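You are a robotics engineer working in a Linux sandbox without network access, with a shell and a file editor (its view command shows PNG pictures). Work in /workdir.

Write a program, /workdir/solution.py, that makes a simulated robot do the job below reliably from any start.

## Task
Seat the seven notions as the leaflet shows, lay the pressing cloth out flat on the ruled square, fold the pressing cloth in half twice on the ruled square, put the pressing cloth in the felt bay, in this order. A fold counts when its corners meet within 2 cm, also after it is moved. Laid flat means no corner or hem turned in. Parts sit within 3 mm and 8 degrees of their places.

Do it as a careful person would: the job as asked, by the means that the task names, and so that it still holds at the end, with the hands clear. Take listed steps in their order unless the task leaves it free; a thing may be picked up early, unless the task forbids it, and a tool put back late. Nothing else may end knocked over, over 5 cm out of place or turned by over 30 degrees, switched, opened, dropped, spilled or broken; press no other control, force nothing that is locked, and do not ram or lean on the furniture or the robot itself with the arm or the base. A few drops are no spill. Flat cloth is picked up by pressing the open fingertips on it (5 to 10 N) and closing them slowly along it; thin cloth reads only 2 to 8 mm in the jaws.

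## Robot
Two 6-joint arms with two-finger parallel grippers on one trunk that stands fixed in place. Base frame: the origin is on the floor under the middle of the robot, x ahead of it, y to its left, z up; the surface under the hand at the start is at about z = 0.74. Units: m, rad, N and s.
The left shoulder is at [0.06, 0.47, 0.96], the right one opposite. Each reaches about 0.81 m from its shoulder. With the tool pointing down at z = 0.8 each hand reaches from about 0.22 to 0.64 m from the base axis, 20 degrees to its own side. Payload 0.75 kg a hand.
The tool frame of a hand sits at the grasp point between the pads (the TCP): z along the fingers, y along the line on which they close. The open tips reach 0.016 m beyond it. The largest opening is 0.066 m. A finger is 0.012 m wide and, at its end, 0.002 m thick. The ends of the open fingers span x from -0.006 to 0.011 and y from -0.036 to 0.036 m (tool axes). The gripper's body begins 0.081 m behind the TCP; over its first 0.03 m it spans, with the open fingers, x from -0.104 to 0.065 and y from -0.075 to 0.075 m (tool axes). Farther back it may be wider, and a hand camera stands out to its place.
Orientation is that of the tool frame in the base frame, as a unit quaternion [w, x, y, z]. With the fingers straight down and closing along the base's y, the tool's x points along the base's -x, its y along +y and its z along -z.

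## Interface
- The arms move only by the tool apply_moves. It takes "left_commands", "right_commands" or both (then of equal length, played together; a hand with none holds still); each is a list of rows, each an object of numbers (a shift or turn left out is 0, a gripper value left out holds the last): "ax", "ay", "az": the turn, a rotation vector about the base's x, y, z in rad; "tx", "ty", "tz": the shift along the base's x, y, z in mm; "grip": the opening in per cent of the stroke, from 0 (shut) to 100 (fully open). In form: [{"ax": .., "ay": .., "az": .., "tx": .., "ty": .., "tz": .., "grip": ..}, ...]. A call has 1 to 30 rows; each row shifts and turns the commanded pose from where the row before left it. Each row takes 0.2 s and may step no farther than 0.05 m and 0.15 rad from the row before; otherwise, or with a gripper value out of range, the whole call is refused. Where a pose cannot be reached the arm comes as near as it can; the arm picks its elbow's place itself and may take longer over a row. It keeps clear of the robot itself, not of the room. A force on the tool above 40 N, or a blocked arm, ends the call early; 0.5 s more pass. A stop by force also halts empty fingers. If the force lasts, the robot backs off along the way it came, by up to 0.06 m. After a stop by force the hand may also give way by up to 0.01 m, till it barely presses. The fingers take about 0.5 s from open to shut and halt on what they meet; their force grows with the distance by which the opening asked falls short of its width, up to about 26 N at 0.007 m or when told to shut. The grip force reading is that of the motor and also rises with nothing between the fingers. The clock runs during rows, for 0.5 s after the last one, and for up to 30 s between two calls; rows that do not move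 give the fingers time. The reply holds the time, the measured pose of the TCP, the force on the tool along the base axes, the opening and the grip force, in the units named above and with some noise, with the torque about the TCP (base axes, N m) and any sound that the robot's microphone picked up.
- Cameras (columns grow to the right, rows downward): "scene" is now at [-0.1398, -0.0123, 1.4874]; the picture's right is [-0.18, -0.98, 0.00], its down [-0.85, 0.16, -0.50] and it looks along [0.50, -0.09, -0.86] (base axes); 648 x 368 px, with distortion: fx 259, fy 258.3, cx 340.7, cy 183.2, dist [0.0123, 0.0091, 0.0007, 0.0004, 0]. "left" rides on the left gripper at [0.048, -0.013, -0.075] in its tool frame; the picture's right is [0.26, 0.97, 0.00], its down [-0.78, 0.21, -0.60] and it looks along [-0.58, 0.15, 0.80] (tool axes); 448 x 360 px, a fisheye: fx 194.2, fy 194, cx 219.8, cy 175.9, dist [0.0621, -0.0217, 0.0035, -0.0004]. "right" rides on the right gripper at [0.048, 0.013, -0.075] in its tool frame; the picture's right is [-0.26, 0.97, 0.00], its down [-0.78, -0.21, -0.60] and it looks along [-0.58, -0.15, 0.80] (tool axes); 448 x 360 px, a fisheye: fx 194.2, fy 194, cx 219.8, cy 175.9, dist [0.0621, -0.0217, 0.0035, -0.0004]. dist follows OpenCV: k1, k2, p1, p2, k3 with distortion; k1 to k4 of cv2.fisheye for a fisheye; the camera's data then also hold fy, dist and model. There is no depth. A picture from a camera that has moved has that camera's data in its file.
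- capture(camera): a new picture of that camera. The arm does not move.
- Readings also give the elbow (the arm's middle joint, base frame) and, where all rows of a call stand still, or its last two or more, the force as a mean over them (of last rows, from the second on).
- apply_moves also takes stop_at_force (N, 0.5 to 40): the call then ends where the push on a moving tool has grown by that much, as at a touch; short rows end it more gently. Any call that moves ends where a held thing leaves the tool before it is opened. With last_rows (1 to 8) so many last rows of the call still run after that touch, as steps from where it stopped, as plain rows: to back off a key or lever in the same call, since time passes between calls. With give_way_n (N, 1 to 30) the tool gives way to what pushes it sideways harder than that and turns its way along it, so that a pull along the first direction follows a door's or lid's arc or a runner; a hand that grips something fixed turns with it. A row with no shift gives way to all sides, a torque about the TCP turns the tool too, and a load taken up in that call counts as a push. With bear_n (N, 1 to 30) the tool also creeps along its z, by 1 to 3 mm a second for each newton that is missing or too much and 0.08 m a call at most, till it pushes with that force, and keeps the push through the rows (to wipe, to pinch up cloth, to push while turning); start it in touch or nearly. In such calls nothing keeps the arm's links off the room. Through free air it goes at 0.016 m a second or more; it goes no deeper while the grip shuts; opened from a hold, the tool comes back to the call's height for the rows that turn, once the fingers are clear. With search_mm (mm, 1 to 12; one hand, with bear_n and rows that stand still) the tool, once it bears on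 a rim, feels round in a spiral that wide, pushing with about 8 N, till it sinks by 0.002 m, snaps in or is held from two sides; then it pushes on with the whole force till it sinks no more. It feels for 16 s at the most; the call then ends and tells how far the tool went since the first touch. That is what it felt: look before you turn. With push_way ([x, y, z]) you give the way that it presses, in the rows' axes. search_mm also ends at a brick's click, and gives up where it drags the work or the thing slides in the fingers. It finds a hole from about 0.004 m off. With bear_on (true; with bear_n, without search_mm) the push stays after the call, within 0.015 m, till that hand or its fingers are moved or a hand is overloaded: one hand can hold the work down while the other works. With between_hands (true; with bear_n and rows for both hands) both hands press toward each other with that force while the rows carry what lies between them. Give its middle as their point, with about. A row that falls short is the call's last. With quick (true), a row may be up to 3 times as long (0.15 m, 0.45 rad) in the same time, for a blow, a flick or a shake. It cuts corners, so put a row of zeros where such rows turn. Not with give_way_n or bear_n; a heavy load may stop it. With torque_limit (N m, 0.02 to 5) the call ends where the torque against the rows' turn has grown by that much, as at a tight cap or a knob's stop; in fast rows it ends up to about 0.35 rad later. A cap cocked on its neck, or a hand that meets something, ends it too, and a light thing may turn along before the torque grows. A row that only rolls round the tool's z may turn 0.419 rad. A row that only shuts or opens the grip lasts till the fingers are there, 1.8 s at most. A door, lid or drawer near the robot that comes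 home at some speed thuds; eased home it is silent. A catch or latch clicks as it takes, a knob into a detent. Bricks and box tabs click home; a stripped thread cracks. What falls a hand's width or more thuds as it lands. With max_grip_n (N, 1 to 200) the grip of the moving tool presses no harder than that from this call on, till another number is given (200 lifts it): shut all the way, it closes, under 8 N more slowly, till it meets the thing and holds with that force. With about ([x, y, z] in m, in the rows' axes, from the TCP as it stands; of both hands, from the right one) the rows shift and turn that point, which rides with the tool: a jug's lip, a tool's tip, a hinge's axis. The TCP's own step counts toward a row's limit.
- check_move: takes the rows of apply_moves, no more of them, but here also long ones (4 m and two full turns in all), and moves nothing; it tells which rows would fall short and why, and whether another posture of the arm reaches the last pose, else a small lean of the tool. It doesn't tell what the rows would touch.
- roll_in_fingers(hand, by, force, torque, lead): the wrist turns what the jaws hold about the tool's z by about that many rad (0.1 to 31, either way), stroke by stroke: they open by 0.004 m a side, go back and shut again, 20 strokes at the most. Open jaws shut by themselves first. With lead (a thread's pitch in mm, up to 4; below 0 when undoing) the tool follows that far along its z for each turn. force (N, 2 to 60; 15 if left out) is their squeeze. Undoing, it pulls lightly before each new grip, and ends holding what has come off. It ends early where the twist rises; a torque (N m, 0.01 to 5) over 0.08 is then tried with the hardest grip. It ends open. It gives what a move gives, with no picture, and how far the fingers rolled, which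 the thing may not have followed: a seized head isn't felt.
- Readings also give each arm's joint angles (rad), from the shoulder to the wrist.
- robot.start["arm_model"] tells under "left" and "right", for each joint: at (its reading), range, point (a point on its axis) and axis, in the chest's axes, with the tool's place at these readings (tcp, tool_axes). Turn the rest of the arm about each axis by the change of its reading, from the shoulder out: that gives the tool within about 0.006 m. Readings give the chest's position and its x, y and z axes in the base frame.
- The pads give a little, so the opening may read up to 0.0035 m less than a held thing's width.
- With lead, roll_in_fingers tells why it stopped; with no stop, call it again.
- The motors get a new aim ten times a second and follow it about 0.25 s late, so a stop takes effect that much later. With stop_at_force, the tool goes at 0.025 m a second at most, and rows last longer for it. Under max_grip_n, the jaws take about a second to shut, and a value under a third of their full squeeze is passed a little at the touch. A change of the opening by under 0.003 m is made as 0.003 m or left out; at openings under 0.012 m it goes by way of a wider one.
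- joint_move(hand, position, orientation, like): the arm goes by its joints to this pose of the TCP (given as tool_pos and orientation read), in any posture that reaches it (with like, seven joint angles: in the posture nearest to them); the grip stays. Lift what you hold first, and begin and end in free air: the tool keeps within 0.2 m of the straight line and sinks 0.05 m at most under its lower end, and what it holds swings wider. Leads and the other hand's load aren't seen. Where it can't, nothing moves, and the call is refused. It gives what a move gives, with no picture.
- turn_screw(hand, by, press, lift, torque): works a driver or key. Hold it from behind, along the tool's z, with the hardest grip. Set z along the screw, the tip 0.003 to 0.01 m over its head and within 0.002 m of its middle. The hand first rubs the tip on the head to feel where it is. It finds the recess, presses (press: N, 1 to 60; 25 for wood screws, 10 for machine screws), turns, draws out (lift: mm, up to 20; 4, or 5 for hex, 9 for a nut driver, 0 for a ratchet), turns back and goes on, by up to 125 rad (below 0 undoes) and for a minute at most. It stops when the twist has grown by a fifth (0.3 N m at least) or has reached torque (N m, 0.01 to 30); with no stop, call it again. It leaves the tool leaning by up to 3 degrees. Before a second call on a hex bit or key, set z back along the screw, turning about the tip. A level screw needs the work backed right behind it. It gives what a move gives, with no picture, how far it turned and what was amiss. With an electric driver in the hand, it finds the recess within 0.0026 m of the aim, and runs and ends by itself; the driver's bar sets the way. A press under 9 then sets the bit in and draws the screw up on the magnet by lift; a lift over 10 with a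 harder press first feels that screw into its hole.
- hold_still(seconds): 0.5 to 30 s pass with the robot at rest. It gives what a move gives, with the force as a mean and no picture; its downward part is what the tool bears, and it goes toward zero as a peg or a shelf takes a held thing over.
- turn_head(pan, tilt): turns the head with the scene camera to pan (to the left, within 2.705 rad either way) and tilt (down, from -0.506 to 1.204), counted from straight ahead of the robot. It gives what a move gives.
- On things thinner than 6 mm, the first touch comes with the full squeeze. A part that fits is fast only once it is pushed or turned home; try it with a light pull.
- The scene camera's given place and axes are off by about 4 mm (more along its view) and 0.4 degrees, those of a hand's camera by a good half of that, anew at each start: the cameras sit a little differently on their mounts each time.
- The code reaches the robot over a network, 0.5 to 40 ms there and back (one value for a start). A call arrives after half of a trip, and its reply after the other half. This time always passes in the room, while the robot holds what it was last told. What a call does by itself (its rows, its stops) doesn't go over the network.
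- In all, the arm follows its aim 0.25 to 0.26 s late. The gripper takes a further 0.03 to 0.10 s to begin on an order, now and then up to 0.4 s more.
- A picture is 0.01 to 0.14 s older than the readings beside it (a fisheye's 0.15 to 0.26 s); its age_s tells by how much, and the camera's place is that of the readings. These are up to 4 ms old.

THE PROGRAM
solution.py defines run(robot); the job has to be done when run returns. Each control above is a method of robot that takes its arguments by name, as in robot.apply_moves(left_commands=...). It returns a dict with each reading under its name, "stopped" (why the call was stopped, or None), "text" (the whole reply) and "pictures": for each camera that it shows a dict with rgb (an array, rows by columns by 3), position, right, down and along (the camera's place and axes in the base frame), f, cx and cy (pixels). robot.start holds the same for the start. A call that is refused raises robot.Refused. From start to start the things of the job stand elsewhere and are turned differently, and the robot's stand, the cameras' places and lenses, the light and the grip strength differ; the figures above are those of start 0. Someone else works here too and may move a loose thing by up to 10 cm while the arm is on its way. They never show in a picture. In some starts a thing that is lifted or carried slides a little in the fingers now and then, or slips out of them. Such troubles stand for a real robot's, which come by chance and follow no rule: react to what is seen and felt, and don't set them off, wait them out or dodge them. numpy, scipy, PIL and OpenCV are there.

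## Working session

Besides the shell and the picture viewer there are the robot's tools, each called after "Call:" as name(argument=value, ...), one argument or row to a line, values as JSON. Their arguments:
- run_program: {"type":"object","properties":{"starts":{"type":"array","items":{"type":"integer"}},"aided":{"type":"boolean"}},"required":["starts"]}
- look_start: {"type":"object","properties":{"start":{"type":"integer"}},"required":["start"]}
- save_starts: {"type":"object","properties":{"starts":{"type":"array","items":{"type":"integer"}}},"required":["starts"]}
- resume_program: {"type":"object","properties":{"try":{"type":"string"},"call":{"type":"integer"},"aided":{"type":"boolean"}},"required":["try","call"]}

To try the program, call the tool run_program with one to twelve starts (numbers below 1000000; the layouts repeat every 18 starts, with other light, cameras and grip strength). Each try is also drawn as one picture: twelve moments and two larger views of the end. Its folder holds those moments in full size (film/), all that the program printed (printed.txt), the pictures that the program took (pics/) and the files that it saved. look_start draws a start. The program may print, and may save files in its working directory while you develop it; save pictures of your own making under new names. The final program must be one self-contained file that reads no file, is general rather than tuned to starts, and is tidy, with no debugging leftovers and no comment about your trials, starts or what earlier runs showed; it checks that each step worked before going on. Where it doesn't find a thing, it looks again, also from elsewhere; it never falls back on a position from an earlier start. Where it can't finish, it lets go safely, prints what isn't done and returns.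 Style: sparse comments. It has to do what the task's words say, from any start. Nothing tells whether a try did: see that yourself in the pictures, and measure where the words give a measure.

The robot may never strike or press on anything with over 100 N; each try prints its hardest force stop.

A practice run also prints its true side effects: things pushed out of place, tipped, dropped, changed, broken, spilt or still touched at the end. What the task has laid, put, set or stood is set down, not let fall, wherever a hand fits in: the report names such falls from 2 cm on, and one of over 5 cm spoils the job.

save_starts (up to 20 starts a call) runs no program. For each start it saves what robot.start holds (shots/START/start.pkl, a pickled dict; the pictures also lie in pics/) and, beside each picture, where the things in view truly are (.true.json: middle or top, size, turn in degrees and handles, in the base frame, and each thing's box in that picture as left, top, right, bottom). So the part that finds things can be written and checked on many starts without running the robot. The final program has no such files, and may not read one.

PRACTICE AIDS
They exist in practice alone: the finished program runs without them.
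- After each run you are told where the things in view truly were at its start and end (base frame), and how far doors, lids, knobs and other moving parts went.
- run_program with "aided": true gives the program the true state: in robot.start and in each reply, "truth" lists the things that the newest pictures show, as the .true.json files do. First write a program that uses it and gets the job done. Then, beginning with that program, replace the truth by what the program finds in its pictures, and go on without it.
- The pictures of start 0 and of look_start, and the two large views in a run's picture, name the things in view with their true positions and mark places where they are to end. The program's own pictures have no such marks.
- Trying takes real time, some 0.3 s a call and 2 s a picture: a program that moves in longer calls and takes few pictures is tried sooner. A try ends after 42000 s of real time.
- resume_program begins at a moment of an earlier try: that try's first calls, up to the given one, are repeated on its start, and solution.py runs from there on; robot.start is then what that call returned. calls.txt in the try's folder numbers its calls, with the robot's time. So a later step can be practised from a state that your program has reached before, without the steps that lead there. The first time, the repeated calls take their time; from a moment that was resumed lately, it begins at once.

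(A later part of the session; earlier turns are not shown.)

```bash
cd /workdir; for s in 180 181 183 184 185 187 188 189 190; do echo "--- $s"; grep -E "gauge|flap| arch | pull | F2 | BAY |meet|stop\]" runs/224_start$s/log.txt | cut -c1-110 | sed 's/bottom.*//' | tr '\n' '|'; echo; done
```

```text
--- 180
   [call 65 stop] stopped in row 7 (right hand): the held thing left the tool; the commanded pose is now the m|204 arch 1,1,-1|221 flap 21 |224 pull -2,1,-9 t-19,-19 w1.8|229 gauge 1.8 2.1|256 arch 5,-2,0|273 flap 15 |276 pull 1,3,-4 t-16,-11 w2.1|281 gauge 2.1 1.8|290 F2 1:-1,-1,-7 3:4,3,-1 2:4,10,3 G16|344 BAY 1:-1,-2,-5 3:0,-2,1 2:6,-22,2 G23|344 meet False [21  0] [3 0] m0.12|   [call 431 stop] None ["right hand out of reach, approached as far as the arm can: row 1 (row 1: the arm wou|468 arch 4,-13,-21|484 flap 24 |487 pull -3,-2,-10 t-18,-18 w1.8|492 gauge 1.8 2.1|519 arch 8,-7,-16|535 flap 22 |538 pull 5,-8,-13 t-27,-10 w2.1|543 gauge 2.1 2.1|552 F2 1:-3,6,-1 3:12,6,-2 2:11,5,9 G17|605 BAY 1:-4,-4,-1 3:-5,10,-1 2:7,-1,7 G18|605 meet True [ 9 -1] [9 4] m0.06|
--- 181
   [call 138 stop] None ["right hand out of reach, approached as far as the arm can: row 1 (row 1: the arm wou|176 arch 10,2,-3|193 flap 22 |196 pull -2,6,-36 t-16,-22 w1.3|201 gauge 1.3 1.8|229 arch -1,7,-4|245 flap 20 |248 pull -5,7,-6 t-14,-23 w2.1|253 gauge 2.1 1.8|262 F2 1:-2,7,0 3:-2,-7,1 2:-3,1,3 G14|318 BAY 1:-5,-6,0 3:1,-6,4 2:-4,-16,4 G17|318 meet True [12  1] [3 9] m0.18|
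--- 183
   [call 168 stop] None ["left hand out of reach, approached as far as the arm can: row 2 (row 2: the arm woul|212 arch 2,-1,0|229 flap 24 |232 pull 0,0,-9 t-26,-13 w2.1|237 gauge 2.1 8.6|   [call 239 stop] None ["left hand out of reach, approached as far as the arm can: row 15 (row 15: the arm ca|   [call 240 stop] None ["left hand out of reach, approached as far as the arm can: row 2 (row 2: the arm can'|245 F2 1:0,3,-4 3:18,7,-3 2:18,9,-2 G20|298 BAY 1:-1,-6,-3 3:-9,27,-3 2:-8,21,-1 G34|298 meet True [6 7] [15  1] m0.09|
--- 184
182 arch 1,-2,0|199 flap 17 |202 pull 0,1,-3 t-18,-15 w2.0|207 gauge 2.0 1.9|216 F2 1:-4,5,0 3:9,0,0 2:10,6,0 G14|269 BAY 1:-7,-5,-1 3:3,12,0 2:7,0,1 G20|269 meet True [11  0] [11  0] m0.15|
--- 185
   [call 77 stop] stopped in row 4 (left hand): the held thing left the tool; the commanded pose is now the me|   [call 79 stop] stopped in row 2 (left hand): the held thing left the tool; the commanded pose is now the me|177 arch 4,-2,-5|194 flap 19 |197 pull 3,-6,-46 t-26,-8 w1.7|202 gauge 1.7 2.2|228 arch 7,-1,-3|244 flap 18 |247 pull 5,7,-25 t-24,-14 w1.9|252 gauge 1.9 1.9|261 F2 1:0,5,0 3:12,3,0 2:7,20,5 G22|316 BAY 1:-6,1,0 3:-5,12,0 2:-7,-1,5 G14|316 meet True [14  4] [5 6] m0.22|
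--- 187
178 arch 0,-4,-1|   [call 185 stop] stopped in row 6 (left hand): the force on the tool passed its limit at 40 N (the readings |192 flap 19 |195 pull -5,-3,-4 t-16,-16 w2.3|222 arch 1,-3,0|239 flap 19 |242 pull -1,-3,-5 t-18,-16 w1.8|247 gauge 1.8 1.8|255 F2 1:0,5,0 3:3,-2,4 2:0,-2,6 G9|308 BAY 1:-3,-5,0 3:0,-1,4 2:-1,-5,6 G8|308 meet True [6 0] [4 4] m0.10|
--- 188
201 arch -2,0,-1|218 flap 10 |221 pull -5,3,-4 t-4,-18 w2.6|226 gauge 2.6 1.8|254 arch 4,-1,2|271 flap 22 |274 pull 3,10,-12 t-21,-20 w1.8|279 gauge 1.8 2.1|288 F2 1:-5,2,-7 3:-3,2,0 2:-2,23,-4 G23|339 BAY 1:-3,-10,-8 3:-1,-9,-1 2:7,-32,2 G33|339 meet False [27 -1] [3 0] m0.23|
--- 189
   [call 79 stop] stopped in row 8 (left hand): the held thing left the tool; the commanded pose is now the me|207 arch 13,-1,3|225 flap 17 |228 pull 1,24,-18 t-16,-24 w2.1|233 gauge 2.1 2.1|242 F2 1:6,3,-3 3:10,-1,-1 2:5,16,13 G23|296 BAY 1:-3,3,-4 3:4,-2,1 2:0,-19,12 G27|296 meet False [23  0] [0 3] m0.16|   [call 336 stop] stopped in row 5 (right hand): the held thing left the tool; the commanded pose is now the |436 arch 1,-3,-17|453 flap 8 |456 pull -1,-1,-5 t1,-30 w1.8|461 gauge 1.8 1.8|490 arch 7,-7,-14|507 flap 15 |510 pull 1,-3,-4 t-10,-26 w2.1|515 gauge 2.1 1.8|524 F2 1:3,-2,1 3:12,-17,0 2:16,-19,9 G26|575 BAY 1:1,6,0 3:20,6,0 2:36,-12,6 G40|575 meet False [20 -1] [ 8 16] m0.07|
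--- 190
   [call 80 stop] stopped in row 7 (left hand): the held thing left the tool; the commanded pose is now the me|202 arch -2,-1,-1|219 flap 21 |222 pull 3,4,-5 t-26,-22 w2.0|227 gauge 2.0 10.5|236 F2 1:1,5,0 3:6,-1,2 2:6,6,2 G9|   [call 282 stop] None ['left hand out of reach, approached as far as the arm can: row 2 (row 2: the arm is s|290 BAY 1:-5,-1,-1 3:2,8,0 2:3,-3,2 G11|290 meet True [15  0] [3 3] m0.12|
```

```bash
cd /workdir; grep -h "out of reach" runs/22[0-4]_start*/log.txt runs/21*_start*/log.txt | cut -c1-200 | sed 's/.*stop\] None//' | sed 's/row [0-9]*//g' | sort | uniq -c | sort -rn | head -20; sed -n '/^212 arch/,/f2/p' runs/224_start183/log.txt | cut -c1-330; python3 -c "
import pickle
S=pickle.load(open('runs/224_start183/log.pkl','rb'))[1]; s=S[max(S)]; print(s['mat'],s['room'],list(S))"
```

```text
      2  ["right hand out of reach, approached as far as the arm can:  (: the arm would meet the robot's body; short by 0.004 m and 0.0 rad)"]
      2  ["left hand out of reach, approached as far as the arm can:  (: the arm would meet the robot's body; short by 0.009 m and 0.0 rad)"]
      2  ["left hand out of reach, approached as far as the arm can:  (: the arm would meet the robot's body; short by 0.007 m and 0.0 rad)"]
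      2  ["left hand out of reach, approached as far as the arm can:  (: the arm would meet the robot's body; short by 0.006 m and 0.0 rad)"]
      2  ["left hand out of reach, approached as far as the arm can:  (: the arm would meet the robot's body; short by 0.005 m and 0.0 rad)"]
      1  ['left hand out of reach, approached as far as the arm can:  (: the arm is stretched; short by 0.007 m and 0.0 rad)']
      1  ['left hand out of reach, approached as far as the arm can:  (: joint 2 at its end (1 is at the shoulder); short by 0.008 m and 0.035 rad)']
      1  ['left hand out of reach, approached as far as the arm can:  (: joint 2 at its end (1 is at the shoulder); short by 0.007 m and 0.035 rad)']
      1  ['left hand out of reach, approached as far as the arm can:  (: joint 2 at its end (1 is at the shoulder); short by 0.006 m and 0.052 rad)']
      1  ["right hand out of reach, approached as far as the arm can:  (: the arm would meet the robot's body; short by 0.007 m and 0.0 rad)"]
      1  ["right hand out of reach, approached as far as the arm can:  (: the arm would meet the robot's body; short by 0.006 m and 0.0 rad)"]
      1  ["left hand out of reach, approached as far as the arm can:  (: the arm would meet the robot's body; short by 0.015 m and 0.0 rad)"]
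      1  ["left hand out of reach, approached as far as the arm can:  (: the arm would meet the robot's body; short by 0.01 m and 0.0 rad)"]
      1  ["left hand out of reach, approached as far as the arm can:  (: the arm would meet the robot's body; short by 0.006 m and 0.017 rad)"]
      1  ["left hand out of reach, approached as far as the arm can:  (: the arm would meet the robot's body; short by 0.004 m and 0.017 rad)"]
      1  ["left hand out of reach, approached as far as the arm can:  (: the arm would meet the robot's body; short by 0.004 m and 0.0 rad)", "right hand out of reach, approac
      1  ["left hand out of reach, approached as far as the arm can:  (: the arm can't take that pose from this posture; short by 0.007 m and 0.035 rad"]
      1  ["left hand out of reach, approached as far as the arm can:  (: the arm can't take that pose from this posture; short by 0.004 m and 0.035 r"]
212 arch 2,-1,0
226 take True [8.6, 2.1]
229 flap 24 bottom [131, -52, 0]
229 landing ([[-142, 83, 24], [-135, -17, 31]], [[106, 80], [108, -30]], [[130, -52, 7], [131, -49, 1], [-161, -30, 40], [-160, -30, 50]]) [8.6, 2.1]
232 pull 0,0,-9 t-26,-13 w2.1
237 gauge 2.1 8.6
   [call 239 stop] None ["left hand out of reach, approached as far as the arm can: row 15 (row 15: the arm can't take that pose from this posture; short by 0.004 m and 0.035 r"]
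   [call 240 stop] None ["left hand out of reach, approached as far as the arm can: row 2 (row 2: the arm can't take that pose from this posture; short by 0.007 m and 0.035 rad"]
245 F2 1:0,3,-4 3:18,7,-3 2:18,9,-2 G20
245 second_fold False [15.6, 15.9]
245 put_down None [15.6, 15.9]
== call 248 t 474.6 f2
([0.4180192472752893, -0.18150983246002728, 0.74], [[0.9999924537832019, -0.0038848908158114963, 0.0], [0.0038848908158114963, 0.9999924537832019, 0.0], [0.0, 0.0, 1.0]]) (0.0, (-0.20033211034160742, 0.1930217699166681)) [27, 34, 148, 171, 181, 193, 248, 264, 297]
```

```bash
cd /workdir; cat > t_arc2.py <<'EOF'
from dev import *
exec(open('devhook.py').read())
S=pickle.load(open('runs/224_start183/log.pkl','rb'))[1]
class FR: start=shot(3) if __import__('os').path.exists('shots/3') else shot(201)
rig=Rig(FR()); restore(rig,S[193]); L=rig.left
page=Page(rig,rig.arms,unit(np.array([291,-22,0.])))
p=page.leaning(L,rig.mat([-.142,.083,.024]),0.82)
for t in np.linspace(0,1,20): L.q=L.solve(L.between(L.pose,p,t),L.q)
L.pose=L.true(L.q)
end=rig.mat([.106,.070,.018])
swing = next((swing for swing in np.arange(0, 0.8, 0.05) if L.reaches(page.leaning(L, end, 0.95, 0, np.pi, swing), REACH)), 0.8); print(swing,L.limits.T)
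q=L.q
for i,pose in enumerate(page.arc(L,end,swing,np.pi)):
    q=L.solve(pose,q)
    if i%4==0: print(i,q.round(2),length(pose([0,0,-.2])-L.shoulder).round(3))
EOF
python3 t_arc2.py
```

```text
0.65 [[-3.0543 -1.8151  0.0349 -3.0543 -1.8326 -3.0543]
 [ 3.0543  1.2217  3.1067  3.0543  2.1991  3.0543]]
0 [ 1.1   0.78  1.58  1.45  0.42 -0.22] 0.472
4 [ 1.08  0.75  1.61  1.61  0.47 -0.13] 0.465
8 [1.04 0.73 1.62 1.71 0.53 0.03] 0.464
12 [1.   0.74 1.6  1.76 0.59 0.23] 0.469
16 [0.96 0.75 1.57 1.8  0.62 0.46] 0.477
20 [0.92 0.78 1.51 1.85 0.63 0.7 ] 0.487
24 [0.9  0.82 1.46 1.9  0.61 0.94] 0.498
28 [0.89 0.86 1.39 1.96 0.54 1.19] 0.509
32 [0.88 0.91 1.32 2.03 0.45 1.43] 0.521
36 [0.89 0.96 1.24 2.07 0.33 1.71] 0.534
40 [0.9  1.02 1.14 1.99 0.21 2.09] 0.548
44 [0.9  1.09 1.03 1.42 0.13 2.96] 0.562
48 [0.91 1.15 0.92 0.57 0.17 4.07] 0.574
```

```bash
cd /workdir; cat > an5.py <<'EOF'
from dev import *
for d in sorted(glob.glob('runs/21[5-9]_*')+glob.glob('runs/22*_*')):
    try: V=views(d[5:])
    except Exception: continue
    for v in V:
        if v.tag in('z top','z bay') and hasattr(v,'floor') and 'pressing cloth' in v.truth:
            C=np.array(v.truth['pressing cloth']['own_corners'])+v.mat.p-v.truth['ruled square']['top']
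            m=ClothMap(v,v.mat,0.001,0.004) if v.tag=='z top' else ClothMap(v,Pose(*v.floor),0.001,BOARD+0.004,size=BAY_SIZE)
            t=m.top_corner(Corner(v.spot,v.hems,v.blue)); G=[round(1e3*max(length((a-b)[:n]) for a,b in itertools.combinations(C,2))) for n in (3,2)]
            print(d[5:],v.tag,G,(1e3*t.hems@(t.p-t.tip)).round(),round(t.misfit,2),'true in from outer',(1e3*np.c_[(C-t.tip)@t.hems.T,C[:,2]-C[:,2].min()]).round().astype(int).tolist())
EOF
python3 an5.py
```

```text
222_start148 z bay [20, 20] [16. -0.] 0.16 true in from outer [[-1, 3, 0], [9, 8, 0], [18, -2, 3], [2, 0, 2]]
224_start180 z top [16, 12] [-0. 12.] 0.12 true in from outer [[6, 0, 7], [7, -1, 0], [2, 10, 10], [2, 3, 6]]
224_start180 z top [17, 15] [-1.  6.] 0.15 true in from outer [[4, 5, 11], [3, 6, 0], [15, 0, 2], [18, 5, 1]]
224_start181 z top [14, 14] [1. 6.] 0.11 true in from outer [[4, 6, 0], [6, 13, 0], [7, 7, 3], [5, -1, 1]]
224_start183 z top [20, 20] [27. 13.] 0.17 true in from outer [[20, -2, 4], [20, 1, 0], [2, 7, 2], [2, 5, 1]]
224_start184 z top [14, 14] [-0.  5.] 0.18 true in from outer [[12, 0, 0], [16, 5, 0], [2, 5, 0], [3, -1, 0]]
224_start185 z top [22, 21] [ 1. 17.] 0.14 true in from outer [[12, 0, 0], [12, 5, 0], [5, 20, 5], [0, 3, 0]]
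224_start187 z top [9, 8] [3. 1.] 0.09 true in from outer [[5, 2, 0], [5, 7, 0], [5, 0, 6], [2, 0, 4]]
224_start188 z top [23, 23] [ 0. 18.] 0.17 true in from outer [[0, -1, 7], [5, 1, 0], [2, 22, 3], [3, 1, 7]]
224_start189 z top [23, 18] [-0. 13.] 0.23 true in from outer [[10, 1, 3], [4, 4, 0], [5, 17, 16], [0, 0, 2]]
224_start189 z top [26, 25] [ 5. -3.] 0.07 true in from outer [[2, 0, 9], [6, 2, 0], [16, 17, 1], [19, 19, 0]]
224_start190 z top [9, 8] [0. 6.] 0.17 true in from outer [[7, 0, 0], [6, 5, 0], [1, 6, 2], [1, -1, 2]]
```

```bash
cd /workdir; cat > ed7.py <<'EOF'
from sub import sub
sub('B','''    def gauge(self, arm):
        """The opening as a mean over several readings."""
        widths = [arm.width]
        for _ in range(5):
            self.pause()
            widths.append(arm.width)
        return np.mean(widths)

''','')
sub('H','''        leeway = 0.00016 + 0.00005 * min(rig.spoilt_grips, 4)
        return 0.0016 < rig.left.width < 0.012 and abs(rig.gauge(rig.right) - 0.00199) < leeway
''','''        leeway = 0.00025 if rig.spoilt_grips < 3 else 0.00035
        return 0.0016 < rig.left.width < 0.012 and abs(rig.right.width - 0.002) < leeway
''')
sub('H','return 0.0075 + 0.62','return 0.0105 + 0.62')
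sub('H','''        rig.settle({arm: path[-1] for arm, path in paths.items()}, 0.002, 2)
''','''        if not rig.settle({arm: path[-1] for arm, path in paths.items()}, 0.002, 2):
            rig.settle({rig.right: paths[rig.right][-1]}, 0.003, 2)
''')
sub('J','CORNER_GAP = 0.02\n','CORNER_GAP = 0.017\n')
sub('J','''    """Whether the top corner, what stands out under it and the hidden corners lie together."""
    return top.misfit < 0.6 and length(np.maximum(top.hems @ (top.p - top.tip), 0.7 * hidden)) < CORNER_GAP''',
'''    """Whether the top corner, what stands out under it and the hidden corners, which lag as they trail, lie together."""
    return top.misfit < 0.6 and length(np.maximum(top.hems @ (top.p - top.tip), hidden * [1.35, 0.8])) < CORNER_GAP''')
EOF
python3 ed7.py; sed -i '/wrap_fn(.gauge/d' tr.py; python3 build.py; python3 - <<'EOF'
import re,ast
s=open('/workdir/solution.py').read(); t=ast.parse(s)
names=set()
for n in ast.walk(t):
    if isinstance(n,(ast.FunctionDef,ast.ClassDef)): names.add(n.name)
    if isinstance(n,ast.Name) and isinstance(n.ctx,ast.Store): names.add(n.id)
    if isinstance(n,ast.Attribute) and isinstance(n.ctx,ast.Store): names.add(n.attr)
    if isinstance(n,ast.arg): names.add(n.arg)
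    if isinstance(n,ast.alias): names.add(n.asname or n.name)
print([n for n in names if len(re.findall(r'\b'+n+r'\b',s))<2], max(map(len,s.split('\n'))), s.count('print('))
EOF
python3 -m pyflakes solution.py; cat src/f_notions.py
```

```text
['on_level', 'force', '__call__', '__mul__'] 150 1
OVERHEAD = 0.835
PITCHES = (0, -0.15, 0.15, -0.3, 0.3, -0.45, 0.45, -0.6)
# Places and yaws from the middle of the ruled square.
LOOKOUTS = {"left": [(-0.07, 0.32, 0.2, -0.2), (-0.07, 0.44, 0.2, -0.2), (0.02, 0.27, 0.2, -0.3), (-0.12, 0.44, 0.16, -1.5),
                     (-0.12, 0.32, 0.16, -1.3), (-0.08, 0.17, 0.2, -0.6), (0.04, 0.24, 0.16, -0.3), (-0.12, 0.26, 0.16, 0.9),
                     (0.0, 0.46, 0.17, 0.0), (-0.16, 0.36, 0.2, -0.4), (-0.1, 0.5, 0.2, -1.2), (-0.15, 0.28, 0.19, -0.8)],
            "right": [(-0.08, -0.3, 0.19, 0.0), (-0.1, -0.25, 0.2, -0.5), (-0.08, -0.38, 0.2, 0.5), (-0.02, -0.3, 0.24, 0.0),
                      (-0.12, -0.2, 0.17, 1.4), (-0.08, -0.1, 0.2, 0.3), (-0.08, 0.03, 0.2, 0.6), (0.03, -0.08, 0.2, 0.4)]}


def tray_solids(tray, notions):
    """The tray's walls and the things that stand on its board."""
    x, y = BAY_SIZE / 2
    walls = [([-x - 0.007, -y - 0.007], [-x, y + 0.007]), ([x, -y - 0.007], [x + 0.007, y + 0.007]),
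             ([-x, -y - 0.007], [x, -y]), ([-x, y], [x, y + 0.007])]
    solids = [Solid(tray, BAY + np.r_[low, -BOARD], BAY + np.r_[high, 0.028]) for low, high in walls]
    for notion in notions:
        empty = (notion.radius + 0.005 if notion.ringed else 0.006, notion.entry)
        solids.append(post(tray(notion.seat), *((notion.radius + 0.003, notion.height) if notion.seated else empty)))
    return solids


def loose(notions):
    return [notion for notion in notions if not notion.seated and notion.pose is not None]


def obstacles(rig, notions, but):
    others = [notion for notion in notions if notion is not but]
    return surroundings(rig) + [notion.solid() for notion in loose(others)] + tray_solids(rig.tray, others)


def clear_look(rig, arm):
    view = look_on_mat(rig, arm)
    view.clear = in_clear(view)
    return view


def rise_to(arm, z):
    return arm.pose.shifted(UP * max(0, z - tip_of(arm)[2]))


def lookouts(rig, arm, near=None):
    """Takes the hand to its lookouts one by one, those first that are near a given place."""
    rig.make_way(arm)
    poses = [arm.over(rig.mat([x, y, z]), yaw) for x, y, z, yaw in LOOKOUTS[arm.name]]
    for pose in poses if near is None else sorted(poses, key=lambda pose: length((pose.p - near)[:2])):
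        rig.go(arm, [rise_to(arm, OVERHEAD), pose], within=0.02)
        yield


def floor_plan(rig):
    """Where loose notions may stand."""
    plan = Plan((0.18, rig.mat.p[0] + 0.2), rig.mat.p[1] + np.array([-0.52, 0.62]), 0.0015, TABLE + 0.003)
    plan.points[(np.abs(rig.tray.local(plan.points)[..., :2]) < [0.18, 0.125]).all(-1), 2] = rig.tray.p[2]
    plan.points[(np.abs(rig.mat.local(plan.points)[..., :2]) < [0.18, 0.17]).all(-1) & (plan.points[..., 2] < TABLE + BOARD), 2] = TABLE
    return plan


def identify(notions, views, plan):
    """Places those notions anew that were not known or whose old place these views show; False if some are missing."""
    sought = [notion for notion in notions if not notion.seated and (notion.pose is None or any(map(notion.in_sight, views)))]
    taken = [notion for notion in notions if notion not in sought]

    def place(notion, colour, least):
        poses = [pose for rating, pose in sightings(notion, views, plan, 10 + 8 * len(views))
                 if rating * 0.5 ** sum(length(pose.p - p) < 0.015 for p in notion.missed_at) > least
                 and all(length((pose.p - other.pose.p)[:2]) > 0.8 * (other.radius + notion.radius) for other in taken)
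                 and (not notion.thread or thread_colour(views, pose.p) == colour)]
        notion.pose = poses[0] if poses else None
        taken.extend([notion] * bool(poses))

    for notion in sorted(sought, key=lambda notion: -notion.radius):
        place(notion, notion.thread, 0.21 if len(views) < 8 else 0.12)
    reels = [notion for notion in sought if notion.thread and notion.pose is None]
    if len(reels) == 1 and len(views) > 4:
        place(reels[0], None, 0.35)
    return len(taken) == len(notions)


def find_notions(rig, notions, near=None):
    """Looks from more and more places while loose notions are missing."""
    views, plan = [], floor_plan(rig)
    for arm in rig.arms[::-1 if near is not None and near[1] < rig.mat.p[1] + 0.18 else 1]:
        rig.let_go([arm], OPENING, 1)
        for _ in lookouts(rig, arm, near):
            views.append(clear_look(rig, arm))
            if len(views) >= 2 + (near is None) and identify(notions, views, plan):
                return


def spot(notion, view, within=0.02):
    """The notion's pose if the view shows it standing about where it was."""
    x, y, z = notion.pose.p
    plan = Plan((x - 0.04 - within, x + 0.04 + within), (y - 0.04 - within, y + 0.04 + within), 0.001, z)
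    for _, pose in sightings(notion, [view], plan, 3):
        if length(pose.p - notion.pose.p) < within:
            return pose
    fits = [notion.fit(view, view.clear, notion.pose.shifted(UP * z), [0.003, 0.003, 0.002, 0, 0, 0], [8, 5, 3, 2]) for z in (0, -0.005, 0.005)]
    return next((fit.pose for fit in fits if fit.shown > 0.7 and fit.share > 0.65), None)


def holding(hold, foot, yaw):
    """The hand's pose that stands what it holds at this place."""
    return Pose(foot, turn(UP * yaw)) * hold.inverse()


def ways(arm, hold, foot, width, solids):
    """The yaws at which the hand fits in at this place, each after its cost, the easiest first."""
    options = []
    for swing in np.radians(np.arange(-150, 151, 10)):
        pose = holding(hold, foot, arm.outward(foot) + swing)
        room = clearance(pose, width, solids) if arm.reaches(pose) else 0
        if room > 0:
            options.append((0.1 * swing ** 2 + 3 * max(0, 1 - room / 0.012) ** 2, arm.outward(foot) + swing))
    return sorted(options)


def plan_pick(arm, notion, goal, solids, twist=None):
    """The easiest hold and yaw for taking the notion so that it can be stood at the goal, turned by the twist."""
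    options, depth = [], notion.waist - notion.tips
    for pitch in PITCHES:
        R = tool_axes(0.0, [pitch, 0])
        hold = Pose(UP * notion.waist - R @ [max(0, 0.0018 - 0.15 * depth), 0, TIP - depth / np.cos(pitch)], R).inverse()
        puts = ways(arm, hold, goal, 2 * notion.radius + 0.01, solids)
        takes = ways(arm, hold, notion.pose.p, 2 * notion.radius + 0.014, solids) if puts else []
        options += [(a + b + 3 * abs(pitch), hold, take) for (a, take), (b, put) in itertools.product(takes, puts)
                    if twist is None or abs(wrap(put - take - twist)) < 0.09]
        if any(cost < 0.3 + 3 * abs(pitch) for cost, _, _ in options):
            break
    return min(options, key=lambda option: option[0])[1:] if options else None


def holds(arm, notion):
    return 1.45 * notion.radius - 0.002 < arm.width < 2 * notion.radius + 0.003


def check_hold(arm, notion, view):
    """Measures how the notion sits between the fingers; False if it is not there."""
    if not holds(arm, notion):
        return False
    hand, clear = view.pose * view.mount.inverse(), np.ones_like(view.clear)
    fit = notion.fit(view, clear, hand * notion.hold, [0.002, 0.0005, 0.002, 0.002, notion.height / 2, 0], [5, 3, 2, 2])
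    if fit.share < 0.7:
        fits = [notion.fit(view, clear, hand * notion.hold * Pose([x, 0, z], turn([0, tilt, 0])), [0.004, 0.0005, 0.004, 0.002, 0.1, 0], [8, 5, 3, 2])
                for x, z, tilt in lattice([-0.004, 0, 0.004], [0.005, 0, -0.005, -0.01], [-0.2, 0, 0.2])]
        fits = [other for other in fits if abs((hand.local(other.pose(UP * notion.waist)) - notion.hold(UP * notion.waist))[0]) < 0.007]
        fit = max([fit] + fits, key=lambda other: other.share + 0.18 * (other is fit))
    if fit.share > 0.5:
        notion.hold = hand.inverse() * fit.pose
    notion.pose = hand * notion.hold
    return True


def approach(rig, arm, notion, choose):
    """Takes the open hand to just over the notion while looking at it; gives the hold and yaw, or None."""
    height, last = OVERHEAD - notion.pose.p[2], None
    for _ in range(6):
        way = choose()
        if way is None:
            return None
        goal = holding(way[0], notion.pose.p, way[1])
        near = last is not None and length(last.p - goal.p) < 0.005 and length(last.twist_to(goal)[3:]) < 0.2
        if near and height < notion.height + 0.011:
            return way
        if near:
            height = notion.height + 0.01
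            rig.go(arm, goal.shifted(UP * (height - notion.tips)), 0.015, min(2 * notion.radius + 0.022, OPENING), 0.002)
        else:
            height = OVERHEAD - notion.pose.p[2]
            rig.go(arm, [rise_to(arm, OVERHEAD), goal.shifted(UP * (height - notion.tips))], width=OPENING, within=0.006)
        view, last = clear_look(rig, arm), goal
        seen = spot(notion, view)
        if seen is None:
            notion.missed_at.append(notion.pose.p)
            return None
        notion.pose = Pose(at_height(seen.p, notion.pose.p[2]), seen.R)
        if notion.cue is yellow and notion.tab is None:
            notion.tab = tab_bearing(view, seen)
    return None


def pick_up(rig, arm, notion, choose):
    rig.make_way(arm)
    way = approach(rig, arm, notion, choose)
    if way is None:
        return False
    hold, yaw = way
    pose, opening = holding(hold, notion.pose.p, yaw), min(2 * notion.radius + 0.014, OPENING)
    if rig.move({arm: [pose.shifted(UP * (notion.height - notion.tips + 0.006)), pose]}, 0.007, {arm: opening}):
        rig.settle({arm: pose}, 0.0018, 3)
        rig.grip({arm: 2 * notion.radius - 0.003}, 4)
        rig.grip({arm: 0.0}, 2)
        notion.hold = arm.pose.inverse() * Pose(notion.pose.p, turn(UP * yaw))
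        notion.hold.p[1] = 0
        notion.tab = None if notion.tab is None else notion.tab - yaw
        rig.move({arm: arm.pose.shifted(UP * 0.015)}, 0.008)
        if check_hold(arm, notion, clear_look(rig, arm)):
            return True
    rig.let_go([arm], opening)
    return False


def carry(rig, arm, notion, goal, solids):
    """Takes the held notion to above the goal, no higher than what lies between asks for."""
    points = np.concatenate([hand_points(arm.width), notion.hold(notion.points)])
    for level in np.arange(max((goal * notion.hold).p[2], TABLE + 0.022), 0.84, 0.01):
        route = [pose.shifted(UP * max(0, level - (pose * notion.hold).p[2])) for pose in (arm.pose, goal)]
        if all(solid.gap(arm.between(*route, t)(points)) > 0.02 for t in np.linspace(0, 1, 25) for solid in solids if solid is not PLATFORM):
            break
    return rig.go(arm, route, 0.022, within=0.004) and holds(arm, notion)


def release(rig, arm, notion):
    rig.grip({arm: arm.width + 0.003}, 3)
    rig.let_go([arm], 2 * notion.radius + 0.009, 2)
    rig.move({arm: [arm.pose.shifted(UP * (notion.height - notion.tips + 0.004)), rise_to(arm, OVERHEAD)]}, 0.012)


def relay_place(rig, solids):
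    """A free crossing of the ruling that both hands reach."""
    aim = np.array([max(0.31, rig.mat.p[0] - 0.15), min(0.0, rig.mat.p[1] + 0.15), TABLE])
    return min(rig.mat(lattice(*np.outer(MAT, np.arange(-3, 4) / 8), [0])),
               key=lambda p: length(p - aim) + 5 * max(0, 0.06 - min(solid.gap(p[None] + UP * 0.01) for solid in solids)))


def stand_at_relay(rig, arm, notion, solids):
    place = relay_place(rig, solids)
    for _ in range(3):
        options = ways(arm, notion.hold, place, arm.width + 0.012, solids)
        yaw = options[0][1] if options else arm.outward(place)
        if not (carry(rig, arm, notion, holding(notion.hold, place + UP * 0.01, yaw), solids) and check_hold(arm, notion, clear_look(rig, arm))):
            return False
        if notion.pose.R[2, 2] > 0.97:
            break
    rig.go(arm, holding(notion.hold, place + UP * 0.006, yaw), 0.01, within=0.003)
    rig.move({arm: holding(notion.hold, place - UP * 0.0005, yaw)}, 0.003)
    release(rig, arm, notion)
    notion.pose = Pose(place, np.eye(3))
    return True


def hand_over(rig, arm, notion, notions):
    """Stands the notion on the ruled square, where the right hand takes it best."""
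    solids = obstacles(rig, notions, notion)
    return (pick_up(rig, arm, notion, lambda: plan_pick(arm, notion, relay_place(rig, solids), solids))
            and stand_at_relay(rig, arm, notion, solids))


def look_at_tray(rig, notions, held=None):
    """The view of the right camera with the tray's pose in it, which also checks what the hand holds."""
    view = clear_look(rig, rig.right)
    if held and not check_hold(rig.right, held, view):
        return view, None
    hidden = [held.pose(held.points)] if held else []
    hidden += [notion.pose(notion.points) for notion in notions if notion.seated]
    tray = see_tray(view, rig.tray, hidden)
    if tray is not None:
        rig.tray = flat_pose(0, 0, bearing(tray.R[:, 0]), TABLE + BOARD)
        rig.tray.p[:2] = (tray([-0.12, 0, 0]) - rig.tray([-0.12, 0, 0]))[:2]
        for notion in notions:
            if notion.seated:
                notion.pose = rig.tray * Pose(notion.seat, np.eye(3))
    return view, tray


def find_tray(rig, notions):
    if rig.right.width < 0.002:
        rig.let_go([rig.right], OPENING, 1)
    if not any(look_at_tray(rig, notions)[1] for _ in lookouts(rig, rig.right)):
        raise Failed("the fitting tray was not found")


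def off_seat(rig, notion, notions):
    """Where the held notion's foot is from its seat and how much it tilts, with the seat's place; None if unseen."""
    tray = look_at_tray(rig, notions, notion)[1]
    if tray is None:
        return None
    seat = tray(notion.seat)
    return notion.pose.p - seat, length(np.cross(notion.pose.R[:, 2], tray.R[:, 2])), seat


def line_up(rig, notion, notions, yaw, aim):
    """Brings the held notion to this offset from its seat and gives the seat's place; None if that is not near."""
    for _ in range(4):
        seen = off_seat(rig, notion, notions)
        if seen is None or length((seen[0] - aim)[:2]) > 0.015:
            return None
        off, tilt, seat = seen
        if length((off - aim)[:2]) < 0.002 and abs((off - aim)[2]) < 0.004 and tilt < 0.05:
            break
        rig.go(rig.right, holding(notion.hold, seat + aim, yaw), 0.008, within=0.0012)
    return seat


def insert(rig, notion, notions, yaw):
    """Lowers the notion onto its seat; where it catches on the way in, it is tried a little to the other side."""
    arm, axis, aside = rig.right, notion.hold.R[:, 2], np.zeros(3)
    for _ in range(6):
        seat = line_up(rig, notion, notions, yaw, aside + UP * (notion.entry + 0.007))
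        if seat is None:
            return False
        rig.move({arm: [holding(notion.hold, seat + aside + UP * (notion.entry + z), yaw) for z in (0.003, -0.005)]}, 0.0025)
        seen = off_seat(rig, notion, notions)
        if seen is None:
            return False
        off, tilt, seat = seen
        if off[2] < notion.entry - 0.0025 and length(off[:2]) < 0.0035 and tilt < (0.17 if notion.ringed else 0.09):
            tips = (tip_of(arm) - notion.pose.p)[2]
            low = max(0.0015, notion.ringed * (notion.entry + 0.002 - tips))
            if off[2] > low + 0.001:
                rig.move({arm: arm.pose.shifted(UP * (low - off[2]))}, 0.004)
            return True
        rig.move({arm: arm.pose.shifted(UP * (notion.entry + 0.007 - off[2]))}, 0.005)
        if length(notion.hold.R[:, 2] - axis) > 0.25:
            break
        aside = 0.7 * aside - 0.0012 * unit(at_height(off, 0))
    return False


def sits_home(rig, notion, notions):
    notion.seated, notion.pose = True, rig.tray * Pose(notion.seat, np.eye(3))
    view, tray = look_at_tray(rig, notions)
    home = (tray or rig.tray) * Pose(notion.seat, np.eye(3))
    fit = notion.fit(view, view.clear, home, [0.002, 0.002, 0.0003, 0.02, 0.02, 0], [5, 3, 2, 2], notion.ringed * (notion.entry + 0.003) - 0.001)
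    off = home.local(fit.pose(UP * notion.height / 2)) - UP * notion.height / 2
    tilt = length(np.cross(fit.pose.R[:, 2], home.R[:, 2]))
    notion.seated = fit.share > 0.4 and length(off[:2]) < 0.0045 and off[2] < 0.006 and tilt < 0.14
    return notion.seated


def plan_seating(rig, notion, solids):
    """The tape measure's tab is to face the tray's front, as on the leaflet."""
    twist = None if notion.tab is None else bearing(-rig.tray.R[:, 0]) - notion.tab
    return plan_pick(rig.right, notion, rig.tray(notion.seat), solids, twist)


def seat_notion(rig, notion, notions):
    arm, solids = rig.right, obstacles(rig, notions, notion)
    if not pick_up(rig, arm, notion, lambda: plan_seating(rig, notion, solids)):
        return False
    for _ in range(3):
        seat, solids = rig.tray(notion.seat), obstacles(rig, notions, notion)
        options = ways(arm, notion.hold, seat, arm.width + 0.009, solids)
        if not options:
            return False
        yaw = options[0][1]
        if notion.tab is not None:
            wanted = bearing(-rig.tray.R[:, 0]) - notion.tab
            yaw = wanted if any(abs(wrap(wanted - option[1])) < 0.18 for option in options) else yaw
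        above = holding(notion.hold, seat + UP * (notion.entry + 0.008), yaw)
        if not carry(rig, arm, notion, above, solids + [Solid(rig.tray, [-0.18, -0.125, -BOARD], [0.18, 0.125, 0.03])]):
            return False
        if insert(rig, notion, notions, yaw):
            release(rig, arm, notion)
            return sits_home(rig, notion, notions)
        if not holds(arm, notion) or length(rig.tray(notion.seat) - seat) < 0.01:
            return False
    return False


def seat_notions(rig):
    notions = the_notions()
    find_tray(rig, notions)
    for notion in notions:
        near, relayed = None, False
        for _ in range(10):
            if notion.pose is None:
                find_notions(rig, notions, near)
            if notion.pose is None:
                break
            notion.tab = None
            arm = rig.right if length(rig.right.lean_to_reach(notion.pose.p + UP * 0.03)) == 0 else rig.left
            if relayed or (arm is rig.right and notion.cue is not yellow and plan_seating(rig, notion, obstacles(rig, notions, notion))):
                arm, relayed = rig.right, False
                if seat_notion(rig, notion, notions):
                    break
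            else:
                relayed = hand_over(rig, arm, notion, notions)
            if not relayed and notion.hold is not None and holds(arm, notion):
                relayed = stand_at_relay(rig, arm, notion, obstacles(rig, notions, notion))
            if not relayed:
                near, notion.pose = arm.pose.p, None
            if arm is rig.right and not relayed:
                find_tray(rig, notions)
        if not notion.seated:
            raise Failed(f"the {notion.name} could not be seated")
    return notions


def make_room(rig, notions):
    """Notes where the two trays stand, and moves the cloth's place aside if one is on the ruled square."""
    left = pink_tray_edge(survey(rig).view, rig.mat)
    right = rig.mat.local(rig.tray(lattice([-0.18, 0.18], [0.125], [0])))[:, 1].max()
    rig.fixtures = tray_solids(rig.tray, notions) + [Solid(rig.mat, [-0.22, left, 0], [0.05, left + 0.26, 0.013])]
    rig.free, middle = (right + 0.01, left - 0.008), (left + right) / 2
    rig.cloth_y = np.clip(np.clip(0, min(right + 0.18, middle), max(left - 0.175, middle)), -0.02, 0.035)
python3.13: No module named pyflakes
```

```bash
cd /workdir; grep -h "def draw_taut" -A16 bak_src_217/*.py runs/21[89]_*/solution.py runs/220_*/solution.py | head -24; grep -n "^BAY\|^BOARD" src/*.py; grep -n "def on_level" -B1 -A5 src/a_geometry.py; cat > ed8.py <<'EOF'
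from sub import sub
import re
s=open('src/a_geometry.py').read(); s2=re.sub(r'    def on_level\(.*?\n\n','',s,1,flags=re.S); open('src/a_geometry.py','w').write(s2)
sub('B','''        self.force = np.array(reply[self.name + "_force"])
''','')
sub('G','''    for _ in range(8):
        cloth = survey(rig)
        checks =''','''    for leeway in (1, 1, 1, 1, 1.3, 1.6, 2, 2.5):
        cloth = survey(rig)
        checks =''')
sub('G','if length(shift) < within:','if length(shift) < within * leeway:')
sub('D','''    @property
    def folds_diagonally(self):''','''    @property
    def inset(self):
        return self.hems @ (self.p - self.tip)

    @property
    def folds_diagonally(self):''')
sub('J','''def corners_meet(top, hidden):''','''def draw_out(rig, top):
    """Closes one finger on the top layer toward the other, which stands on the layers that it leaves bare."""
    arm, i = rig.right, top.inset.argmax()
    inward, along = top.hems[i], top.hems[1 - i]
    outer = at_height(top.p + (0.003 - top.inset[i]) * inward + 0.018 * along, TABLE + BOARD + 0.002)
    widths = np.linspace(top.inset[i] + 0.009, 0.0135, int(top.inset[i] / 0.004))
    first = pinch_pose(arm, outer + inward * widths[0] / 2, bearing(along), widths[0], surroundings(rig), 0.15)
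    if first is None:
        return False
    poses = [first.shifted(inward * (width - widths[0]) / 2) for width in widths]
    if press(rig, {arm: first}, {arm: widths[0]}, 4.5):
        rig.play({arm: poses[1:]}, {arm: widths[1:]}, 4.5)
    rig.move({arm: [arm.pose.shifted(UP * z) for z in (0.01, 0.05)]}, 0.01)
    return True


def corners_meet(top, hidden):''')
sub('J','np.maximum(top.hems @ (top.p - top.tip), hidden * [1.35, 0.8])','np.maximum(top.inset, hidden * [1.35, 1.2])')
EOF
python3 ed8.py; diff bak_src_224/a_geometry.py src/a_geometry.py
cat e70.py tr.py > e78.py; cat >> e78.py <<'EOF'
def rep(rig):
    rig.top_checks=(1,1); rig.folded_side=np.array([0,-1.,0])
    top=stow(rig,survey(rig),NOTIONS); corners_meet(top,np.zeros(2))
    for k in range(2):
        if top.inset.max()<0.009: break
        TR.append(str(draw_out(rig,top))); top=top_in_bay(rig); corners_meet(top,np.zeros(2))
EOF
./p.sh e78.py 209_start148 'Q=dict(go="rep(rig)")'
```

```text
def draw_taut(rig, cloth):
    """Holds the folded cloth down at its closed corner and strokes the layers toward the loose one."""
    def at(arm, p):
        R = tool_axes(0.0, [0.15, -0.55 * arm.side])
        return Pose(at_height(p, TABLE + 0.004) - R @ [0, 0, TIP], R)

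    closed, loose = (corner.p for corner in cloth.sheet()[::2])
    way, done = unit(loose - closed), True
    starts = {rig.left: at(rig.left, closed + 0.03 * way), rig.right: at(rig.right, loose - 0.06 * way)}
    hover(rig, starts, 0.0)
    for arm, load in zip(rig.arms, (7.0, 2.0)):
        done = done and press(rig, {arm: starts[arm]}, {arm: 0.0}, load)
    if done:
        rig.play({rig.right: [at(rig.right, loose - d * way) for d in np.arange(0.056, 0.018, -0.004)]}, loads=2.0)
    lift(rig, *rig.arms)


--
def draw_taut(rig, cloth):
    """Holds the folded cloth down at its closed corner and strokes the layers toward the loose one."""
    def at(arm, p):
        R = tool_axes(0.0, [0.15, -0.55 * arm.side])
        return Pose(at_height(p, TABLE + 0.004) - R @ [0, 0, TIP], R)

src/e_tray_sight.py:1:BOARD = 0.008
src/e_tray_sight.py:75:BAY = np.array([0.065, 0.0, 0.0])
src/e_tray_sight.py:76:BAY_SIZE = np.array([0.216, 0.236])
166-
167:    def on_level(self, uv, z):
168-        ray = self.ray(uv)
169-        return self.pose.p + ray * ((z - self.pose.p[2]) / ray[..., 2])[..., None]
170-
171-
172-def sample(image, uv):
111c111,112
<         self.rgb = (np.asarray(picture["rgb"])[..., :3] * gains).astype(np.float32)
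---
>         self.raw = np.asarray(picture["rgb"])[..., :3]
>         self.balance(gains)
119a121,126
>     def balance(self, gains):
>         """Takes out a colour cast; channels that are burnt out stay the brightest."""
>         rgb = self.raw * gains
>         burnt = np.clip((self.raw - 245.0) / 8, 0, 1)
>         self.rgb = (rgb + burnt * (rgb.max(-1, keepdims=True) - rgb)).astype(np.float32)
> 
159,162d165
< 
<     def on_level(self, uv, z):
<         ray = self.ray(uv)
<         return self.pose.p + ray * ((z - self.pose.p[2]) / ray[..., 2])[..., None]
/workdir/ed8.py:3: DeprecationWarning: 'count' is passed as positional argument
  s=open('src/a_geometry.py').read(); s2=re.sub(r'    def on_level\(.*?\n\n','',s,1,flags=re.S); open('src/a_geometry.py','w').write(s2)
```

Call:
resume_program(
  try="209_start148",
  call=247,
  aided=true,
)

```text
start 148: the program ran to its end; ended at 584 s after 62 calls; force stops 0; side effects: none; picture: runs/226_start148/film.png
truly, at the start (base frame, m): blue cotton reel middle [0.434, 0.161, 0.764], turned 82.0 degrees; red cotton reel middle [0.382, 0.104, 0.764], turned 111.0 degrees; black cotton reel middle [0.446, 0.226, 0.764], turned 150.0 degrees; tailors thimble middle [0.295, 0.111, 0.755], turned 57.0 degrees; round tape measure middle [0.352, 0.318, 0.755], turned 94.0 degrees; little pincushion middle [0.322, 0.226, 0.763], turned 37.0 degrees; chalk pen middle [0.349, 0.177, 0.776], turned -177.0 degrees; pressing cloth middle [0.57, 0.291, 0.756], its own corners [[0.523, 0.396, 0.741], [0.51, 0.25, 0.74], [0.628, 0.237, 0.741], [0.639, 0.386, 0.741]], 30% lying open; ruled square top [0.45, -0.13, 0.74], turned -90.0 degrees; felt bay top [0.525, -0.465, 0.748], turned -90.0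 degrees; pink notions tray middle [0.375, 0.215, 0.746], turned -90.0 degrees
truly, at the end (base frame, m): blue cotton reel middle [0.434, 0.161, 0.764], turned 82.0 degrees; red cotton reel middle [0.382, 0.104, 0.764], turned 111.0 degrees; black cotton reel middle [0.446, 0.226, 0.764], turned 150.0 degrees; tailors thimble middle [0.295, 0.111, 0.755], turned 57.0 degrees; round tape measure middle [0.352, 0.318, 0.755], turned 94.0 degrees; little pincushion middle [0.322, 0.226, 0.763], turned 37.0 degrees; chalk pen middle [0.349, 0.177, 0.776], turned -177.0 degrees; pressing cloth middle [0.531, -0.444, 0.753], its own corners [[0.597, -0.369, 0.749], [0.585, -0.357, 0.749], [0.593, -0.376, 0.753], [0.595, -0.363, 0.751]], 26% lying open; ruled square top [0.45, -0.13, 0.74], turned -90.0 degrees; felt bay top [0.525, -0.465, 0.748], turned -90.0 degrees; wooden fitting tray middle [0.46, -0.465, 0.758], turned -90.0 degrees; folded blue t-shirt middle [0.755, -0.52, 0.771], turned -89.0 degrees; folded blue t-shirt middle [0.765, -0.516, 0.75], turned -91.0 degrees; leaflet middle [0.774, -0.11, 0.873], turned -95.0 degrees; pink notions tray middle [0.375, 0.215, 0.746], turned -90.0 degrees
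34 stowed [20]
Q 1:-2,0,0 3:-2,5,1 2:-11,-3,3 G12 | BAY 1:-9,15,0 3:0,5,1 2:-4,-5,3 G21 | meet False [19  3] [0 0] m0.19 | True | BAY 1:-10,14,0 3:-2,6,2 2:-5,-4,3 G19 | meet False [18  3] [0 0] m0.17 | True | BAY 1:-12,12,0 3:-2,6,2 2:-4,-7,4 G21 | meet False [16  5] [0 0] m0.16
```

```bash
cd /workdir; tail -32 runs/226_start148/calls.txt | tr '\n' ';'; grep stop runs/226_start148/log.txt; python3 - <<'EOF'
from dev import *
ims=[]
for v in views('226_start148'):
    if hasattr(v,'floor'):
        C=np.array(v.truth['pressing cloth']['own_corners'])+v.mat.p-v.truth['ruled square']['top']
        pl=Plan(C[0,0]+np.array([-0.16,0.05]),C[0,1]+np.array([-0.16,0.05]),0.0005,TABLE+0.011); im=np.clip(pl.draw(v),0,255).astype(np.uint8).copy()
        for k,c in enumerate(C): dots(im,pl.index(c),1,[(0,0,0),(0,255,0),(255,0,0),(255,160,0)][k],3)
        ims.append(im[::-1,::-1])
show('a',montage(ims,3,1.0))
EOF
```

```text
278 540.0 s capture;279 543.4 s apply_moves;280 544.5 s hold_still;281 544.5 s capture;282 544.6 s capture;283 547.0 s apply_moves;284 547.8 s apply_moves;285 548.5 s apply_moves;286 550.1 s apply_moves;287 551.2 s apply_moves;288 553.8 s apply_moves;289 557.6 s apply_moves;290 558.6 s hold_still;291 558.7 s capture;292 562.1 s apply_moves;293 563.1 s hold_still;294 563.2 s capture;295 563.4 s capture;296 565.8 s apply_moves;297 566.5 s apply_moves;298 567.3 s apply_moves;299 568.0 s apply_moves;300 569.6 s apply_moves;301 571.2 s apply_moves;302 573.8 s apply_moves;303 577.6 s apply_moves;304 578.6 s hold_still;305 578.6 s capture;306 582.3 s apply_moves;307 583.3 s hold_still;308 583.4 s capture;309 583.5 s capture;
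```

View /workdir/view/a.png

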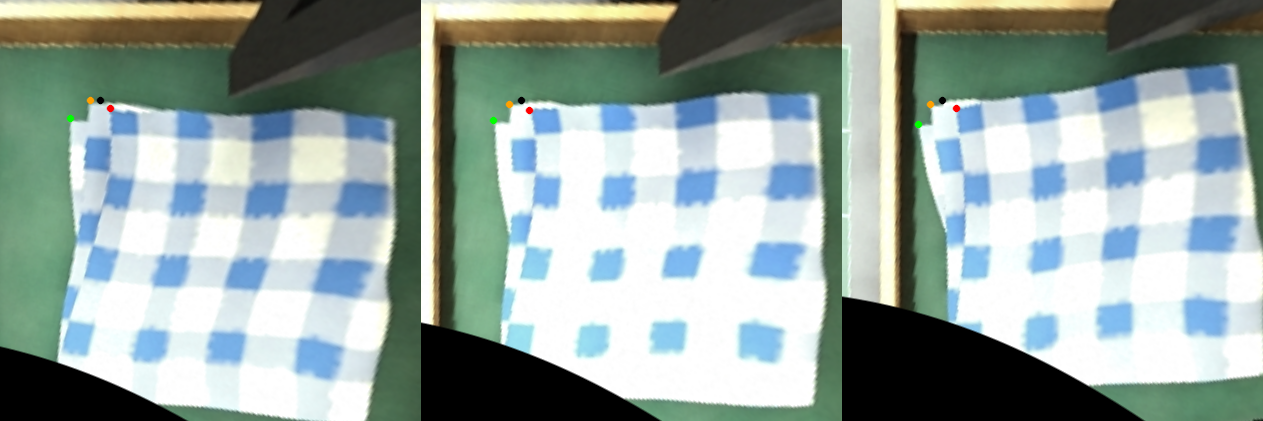

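```bash
cd /workdir; python3 - <<'EOF'
import re
s=open('src/i_job.py').read(); s2=re.sub(r'def draw_out\(.*?\n\n\n','',s,count=1,flags=re.S); open('src/i_job.py','w').write(s2)
EOF
python3 sq2.py 224_start180:345-452,224_start188:340-600,224_start189:297-420,224_start189:576-700 8 200; for s in 180 188 189; do echo "-- $s"; sed -n '/meet False/,$p' runs/224_start$s/log.txt | grep -E "pinch|take_corner False|lay_out|==|^ +\[\[|choose|sweep|diags" | head -24 | sed 's/, /,/g; s/  */ /g' | cut -c1-120; done
```

```text
-- 180
354 pinch right [ 127. -295. 9.] yaw 45 lean 4 drift [-2. -1. 17.] w 0.0018 True
374 pinch left [ 57. 140. 0.] yaw -112 lean 0 drift [ 1. -1. 22.] w 0.0021 True
384 pinch right [126. -92. 1.] yaw 15 lean 11 drift [ 1. -2. 14.] w 0.0018 True
389 lay_out True [2.1,1.8]
 diags seen [439,396] true [418. 399.] [290. 289. 286. 292.]
 diags seen [412,397] true [418. 399.] [290. 289. 286. 292.]
== call 413 t 769.9 flat
 [[-163,-137,5],[126,-156,13],[158,131,8],[-127,153,1]] top 13 []
== call 434 t 817.2 f1
 [[1,-152,1],[-4,-139,15],[26,148,8],[19,145,3]] top 15 [9,19]
== call 446 t 842.8 turn
 [[-140,-37,1],[-128,-30,15],[162,-28,7],[158,-21,2]] top 16 [9,19]
 diags seen [339,324] true [302. 286.] [ 14. 290. 8. 298.]
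 diags seen [339,324] true [302. 286.] [ 14. 290. 8. 298.]
464 pinch_edge True [22.0,22.7]
== call 498 t 920.8 f2
 [[-146,-33,1],[-143,-32,12],[147,-32,7],[145,-26,2]] top 15 [8,11]
 diags seen [338,321] true [293. 288.] [ 3. 290. 6. 291.]
 diags seen [338,321] true [293. 288.] [ 3. 290. 6. 291.]
515 pinch_edge True [22.7,24.1]
== call 555 t 1010.5 f2
 [[142,-32,12],[143,-31,1],[131,-37,3],[128,-31,2]] top 21 [17]
== call 571 t 1043.3 q
 [[80,111,10],[77,111,1],[85,96,2],[80,93,1]] top 20 [20]
-- 188
348 pinch right [ 124. -286. 9.] yaw 45 lean 4 drift [ 0. 3. 19.] w 0.0018 True
368 pinch left [ 46. 113. 3.] yaw -100 lean 34 drift [-2. 3. 12.] w 0.0026 True
378 pinch right [ 120. -101. 1.] yaw 19 lean 8 drift [ 0. -0. 15.] w 0.0018 True
383 lay_out True [2.6,1.6]
== call 396 t 733.3 flat
 [[-127,-126,8],[167,-135,10],[190,137,4],[-36,146,6]] top 21 []
399 choose_pair ([([-35,148],(0,1),0.33),([-123,-129],(0,0),0.24)],array([0.,0.,0.])) [0.0,0.0]
410 pinch right [-109. -111. 0.] yaw 43 lean 0 drift [ 6. 2. 22.] w 0.0018 True
422 pinch left [-32. 110. 2.] yaw -17 lean 15 drift [ 2. -4. 24.] w 0.0018 True
427 lay_out True [1.8,1.8]
 diags seen [379,390] true [351. 353.] [248. 238. 220. 291.]
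 diags seen [409,384] true [351. 353.] [248. 238. 220. 291.]
469 sweep_out None [13.5,0.0]
== call 472 t 874.2 flat
 [[-113,-140,7],[132,-89,1],[130,155,3],[-100,144,3]] top 18 []
-- 189
306 pinch right [ 141. -302. 9.] yaw 45 lean 4 drift [-0. 3. 18.] w 0.0018 True
325 choose_pair ([([-23,148],(0,0),1.1),([83,-100],(1,0),0.72)],array([0.,0.,0.])) [0.0,0.0]
339 pinch right [ 55. -81. 0.] yaw 28 lean 0 drift [ 0. 2. 17.] w 0.0021 True
350 pinch left [-24. 127. 0.] yaw -95 lean 0 drift [ 0. 1. 17.] w 0.0018 True
355 lay_out True [1.8,1.8]
 diags seen [381,394] true [418. 408.] [296. 292. 291. 289.]
 diags seen [392,399] true [418. 408.] [296. 292. 291. 289.]
== call 382 t 739.7 flat
 [[-142,-151,8],[153,-131,6],[136,161,1],[-154,138,1]] top 13 []
== call 405 t 786.5 f1
 [[8,-152,1],[8,-140,12],[-1,151,2],[-3,147,1]] top 15 [4,16]
== call 416 t 812.4 turn
 [[-157,-27,1],[-145,-27,12],[147,-28,2],[143,-25,1]] top 15 [5,16]
 diags seen [333,319] true [304. 288.] [ 12. 292. 5. 300.]
 diags seen [333,319] true [304. 288.] [ 12. 292. 5. 300.]
432 pinch_edge True [22.7,22.4]
== call 467 t 892.1 f2
 [[-150,-29,2],[-155,-23,14],[133,-19,2],[129,-17,1]] top 17 [4,14]
 diags seen [324,319] true [283. 284.] [ 8. 288. 4. 279.]
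 diags seen [324,319] true [283. 284.] [ 8. 288. 4. 279.]
486 pinch_edge True [22.4,23.1]
== call 527 t 988.3 f2
 [[130,-28,10],[126,-26,1],[117,-11,2],[114,-9,1]] top 24 [26]
== call 544 t 1021.3 q
```

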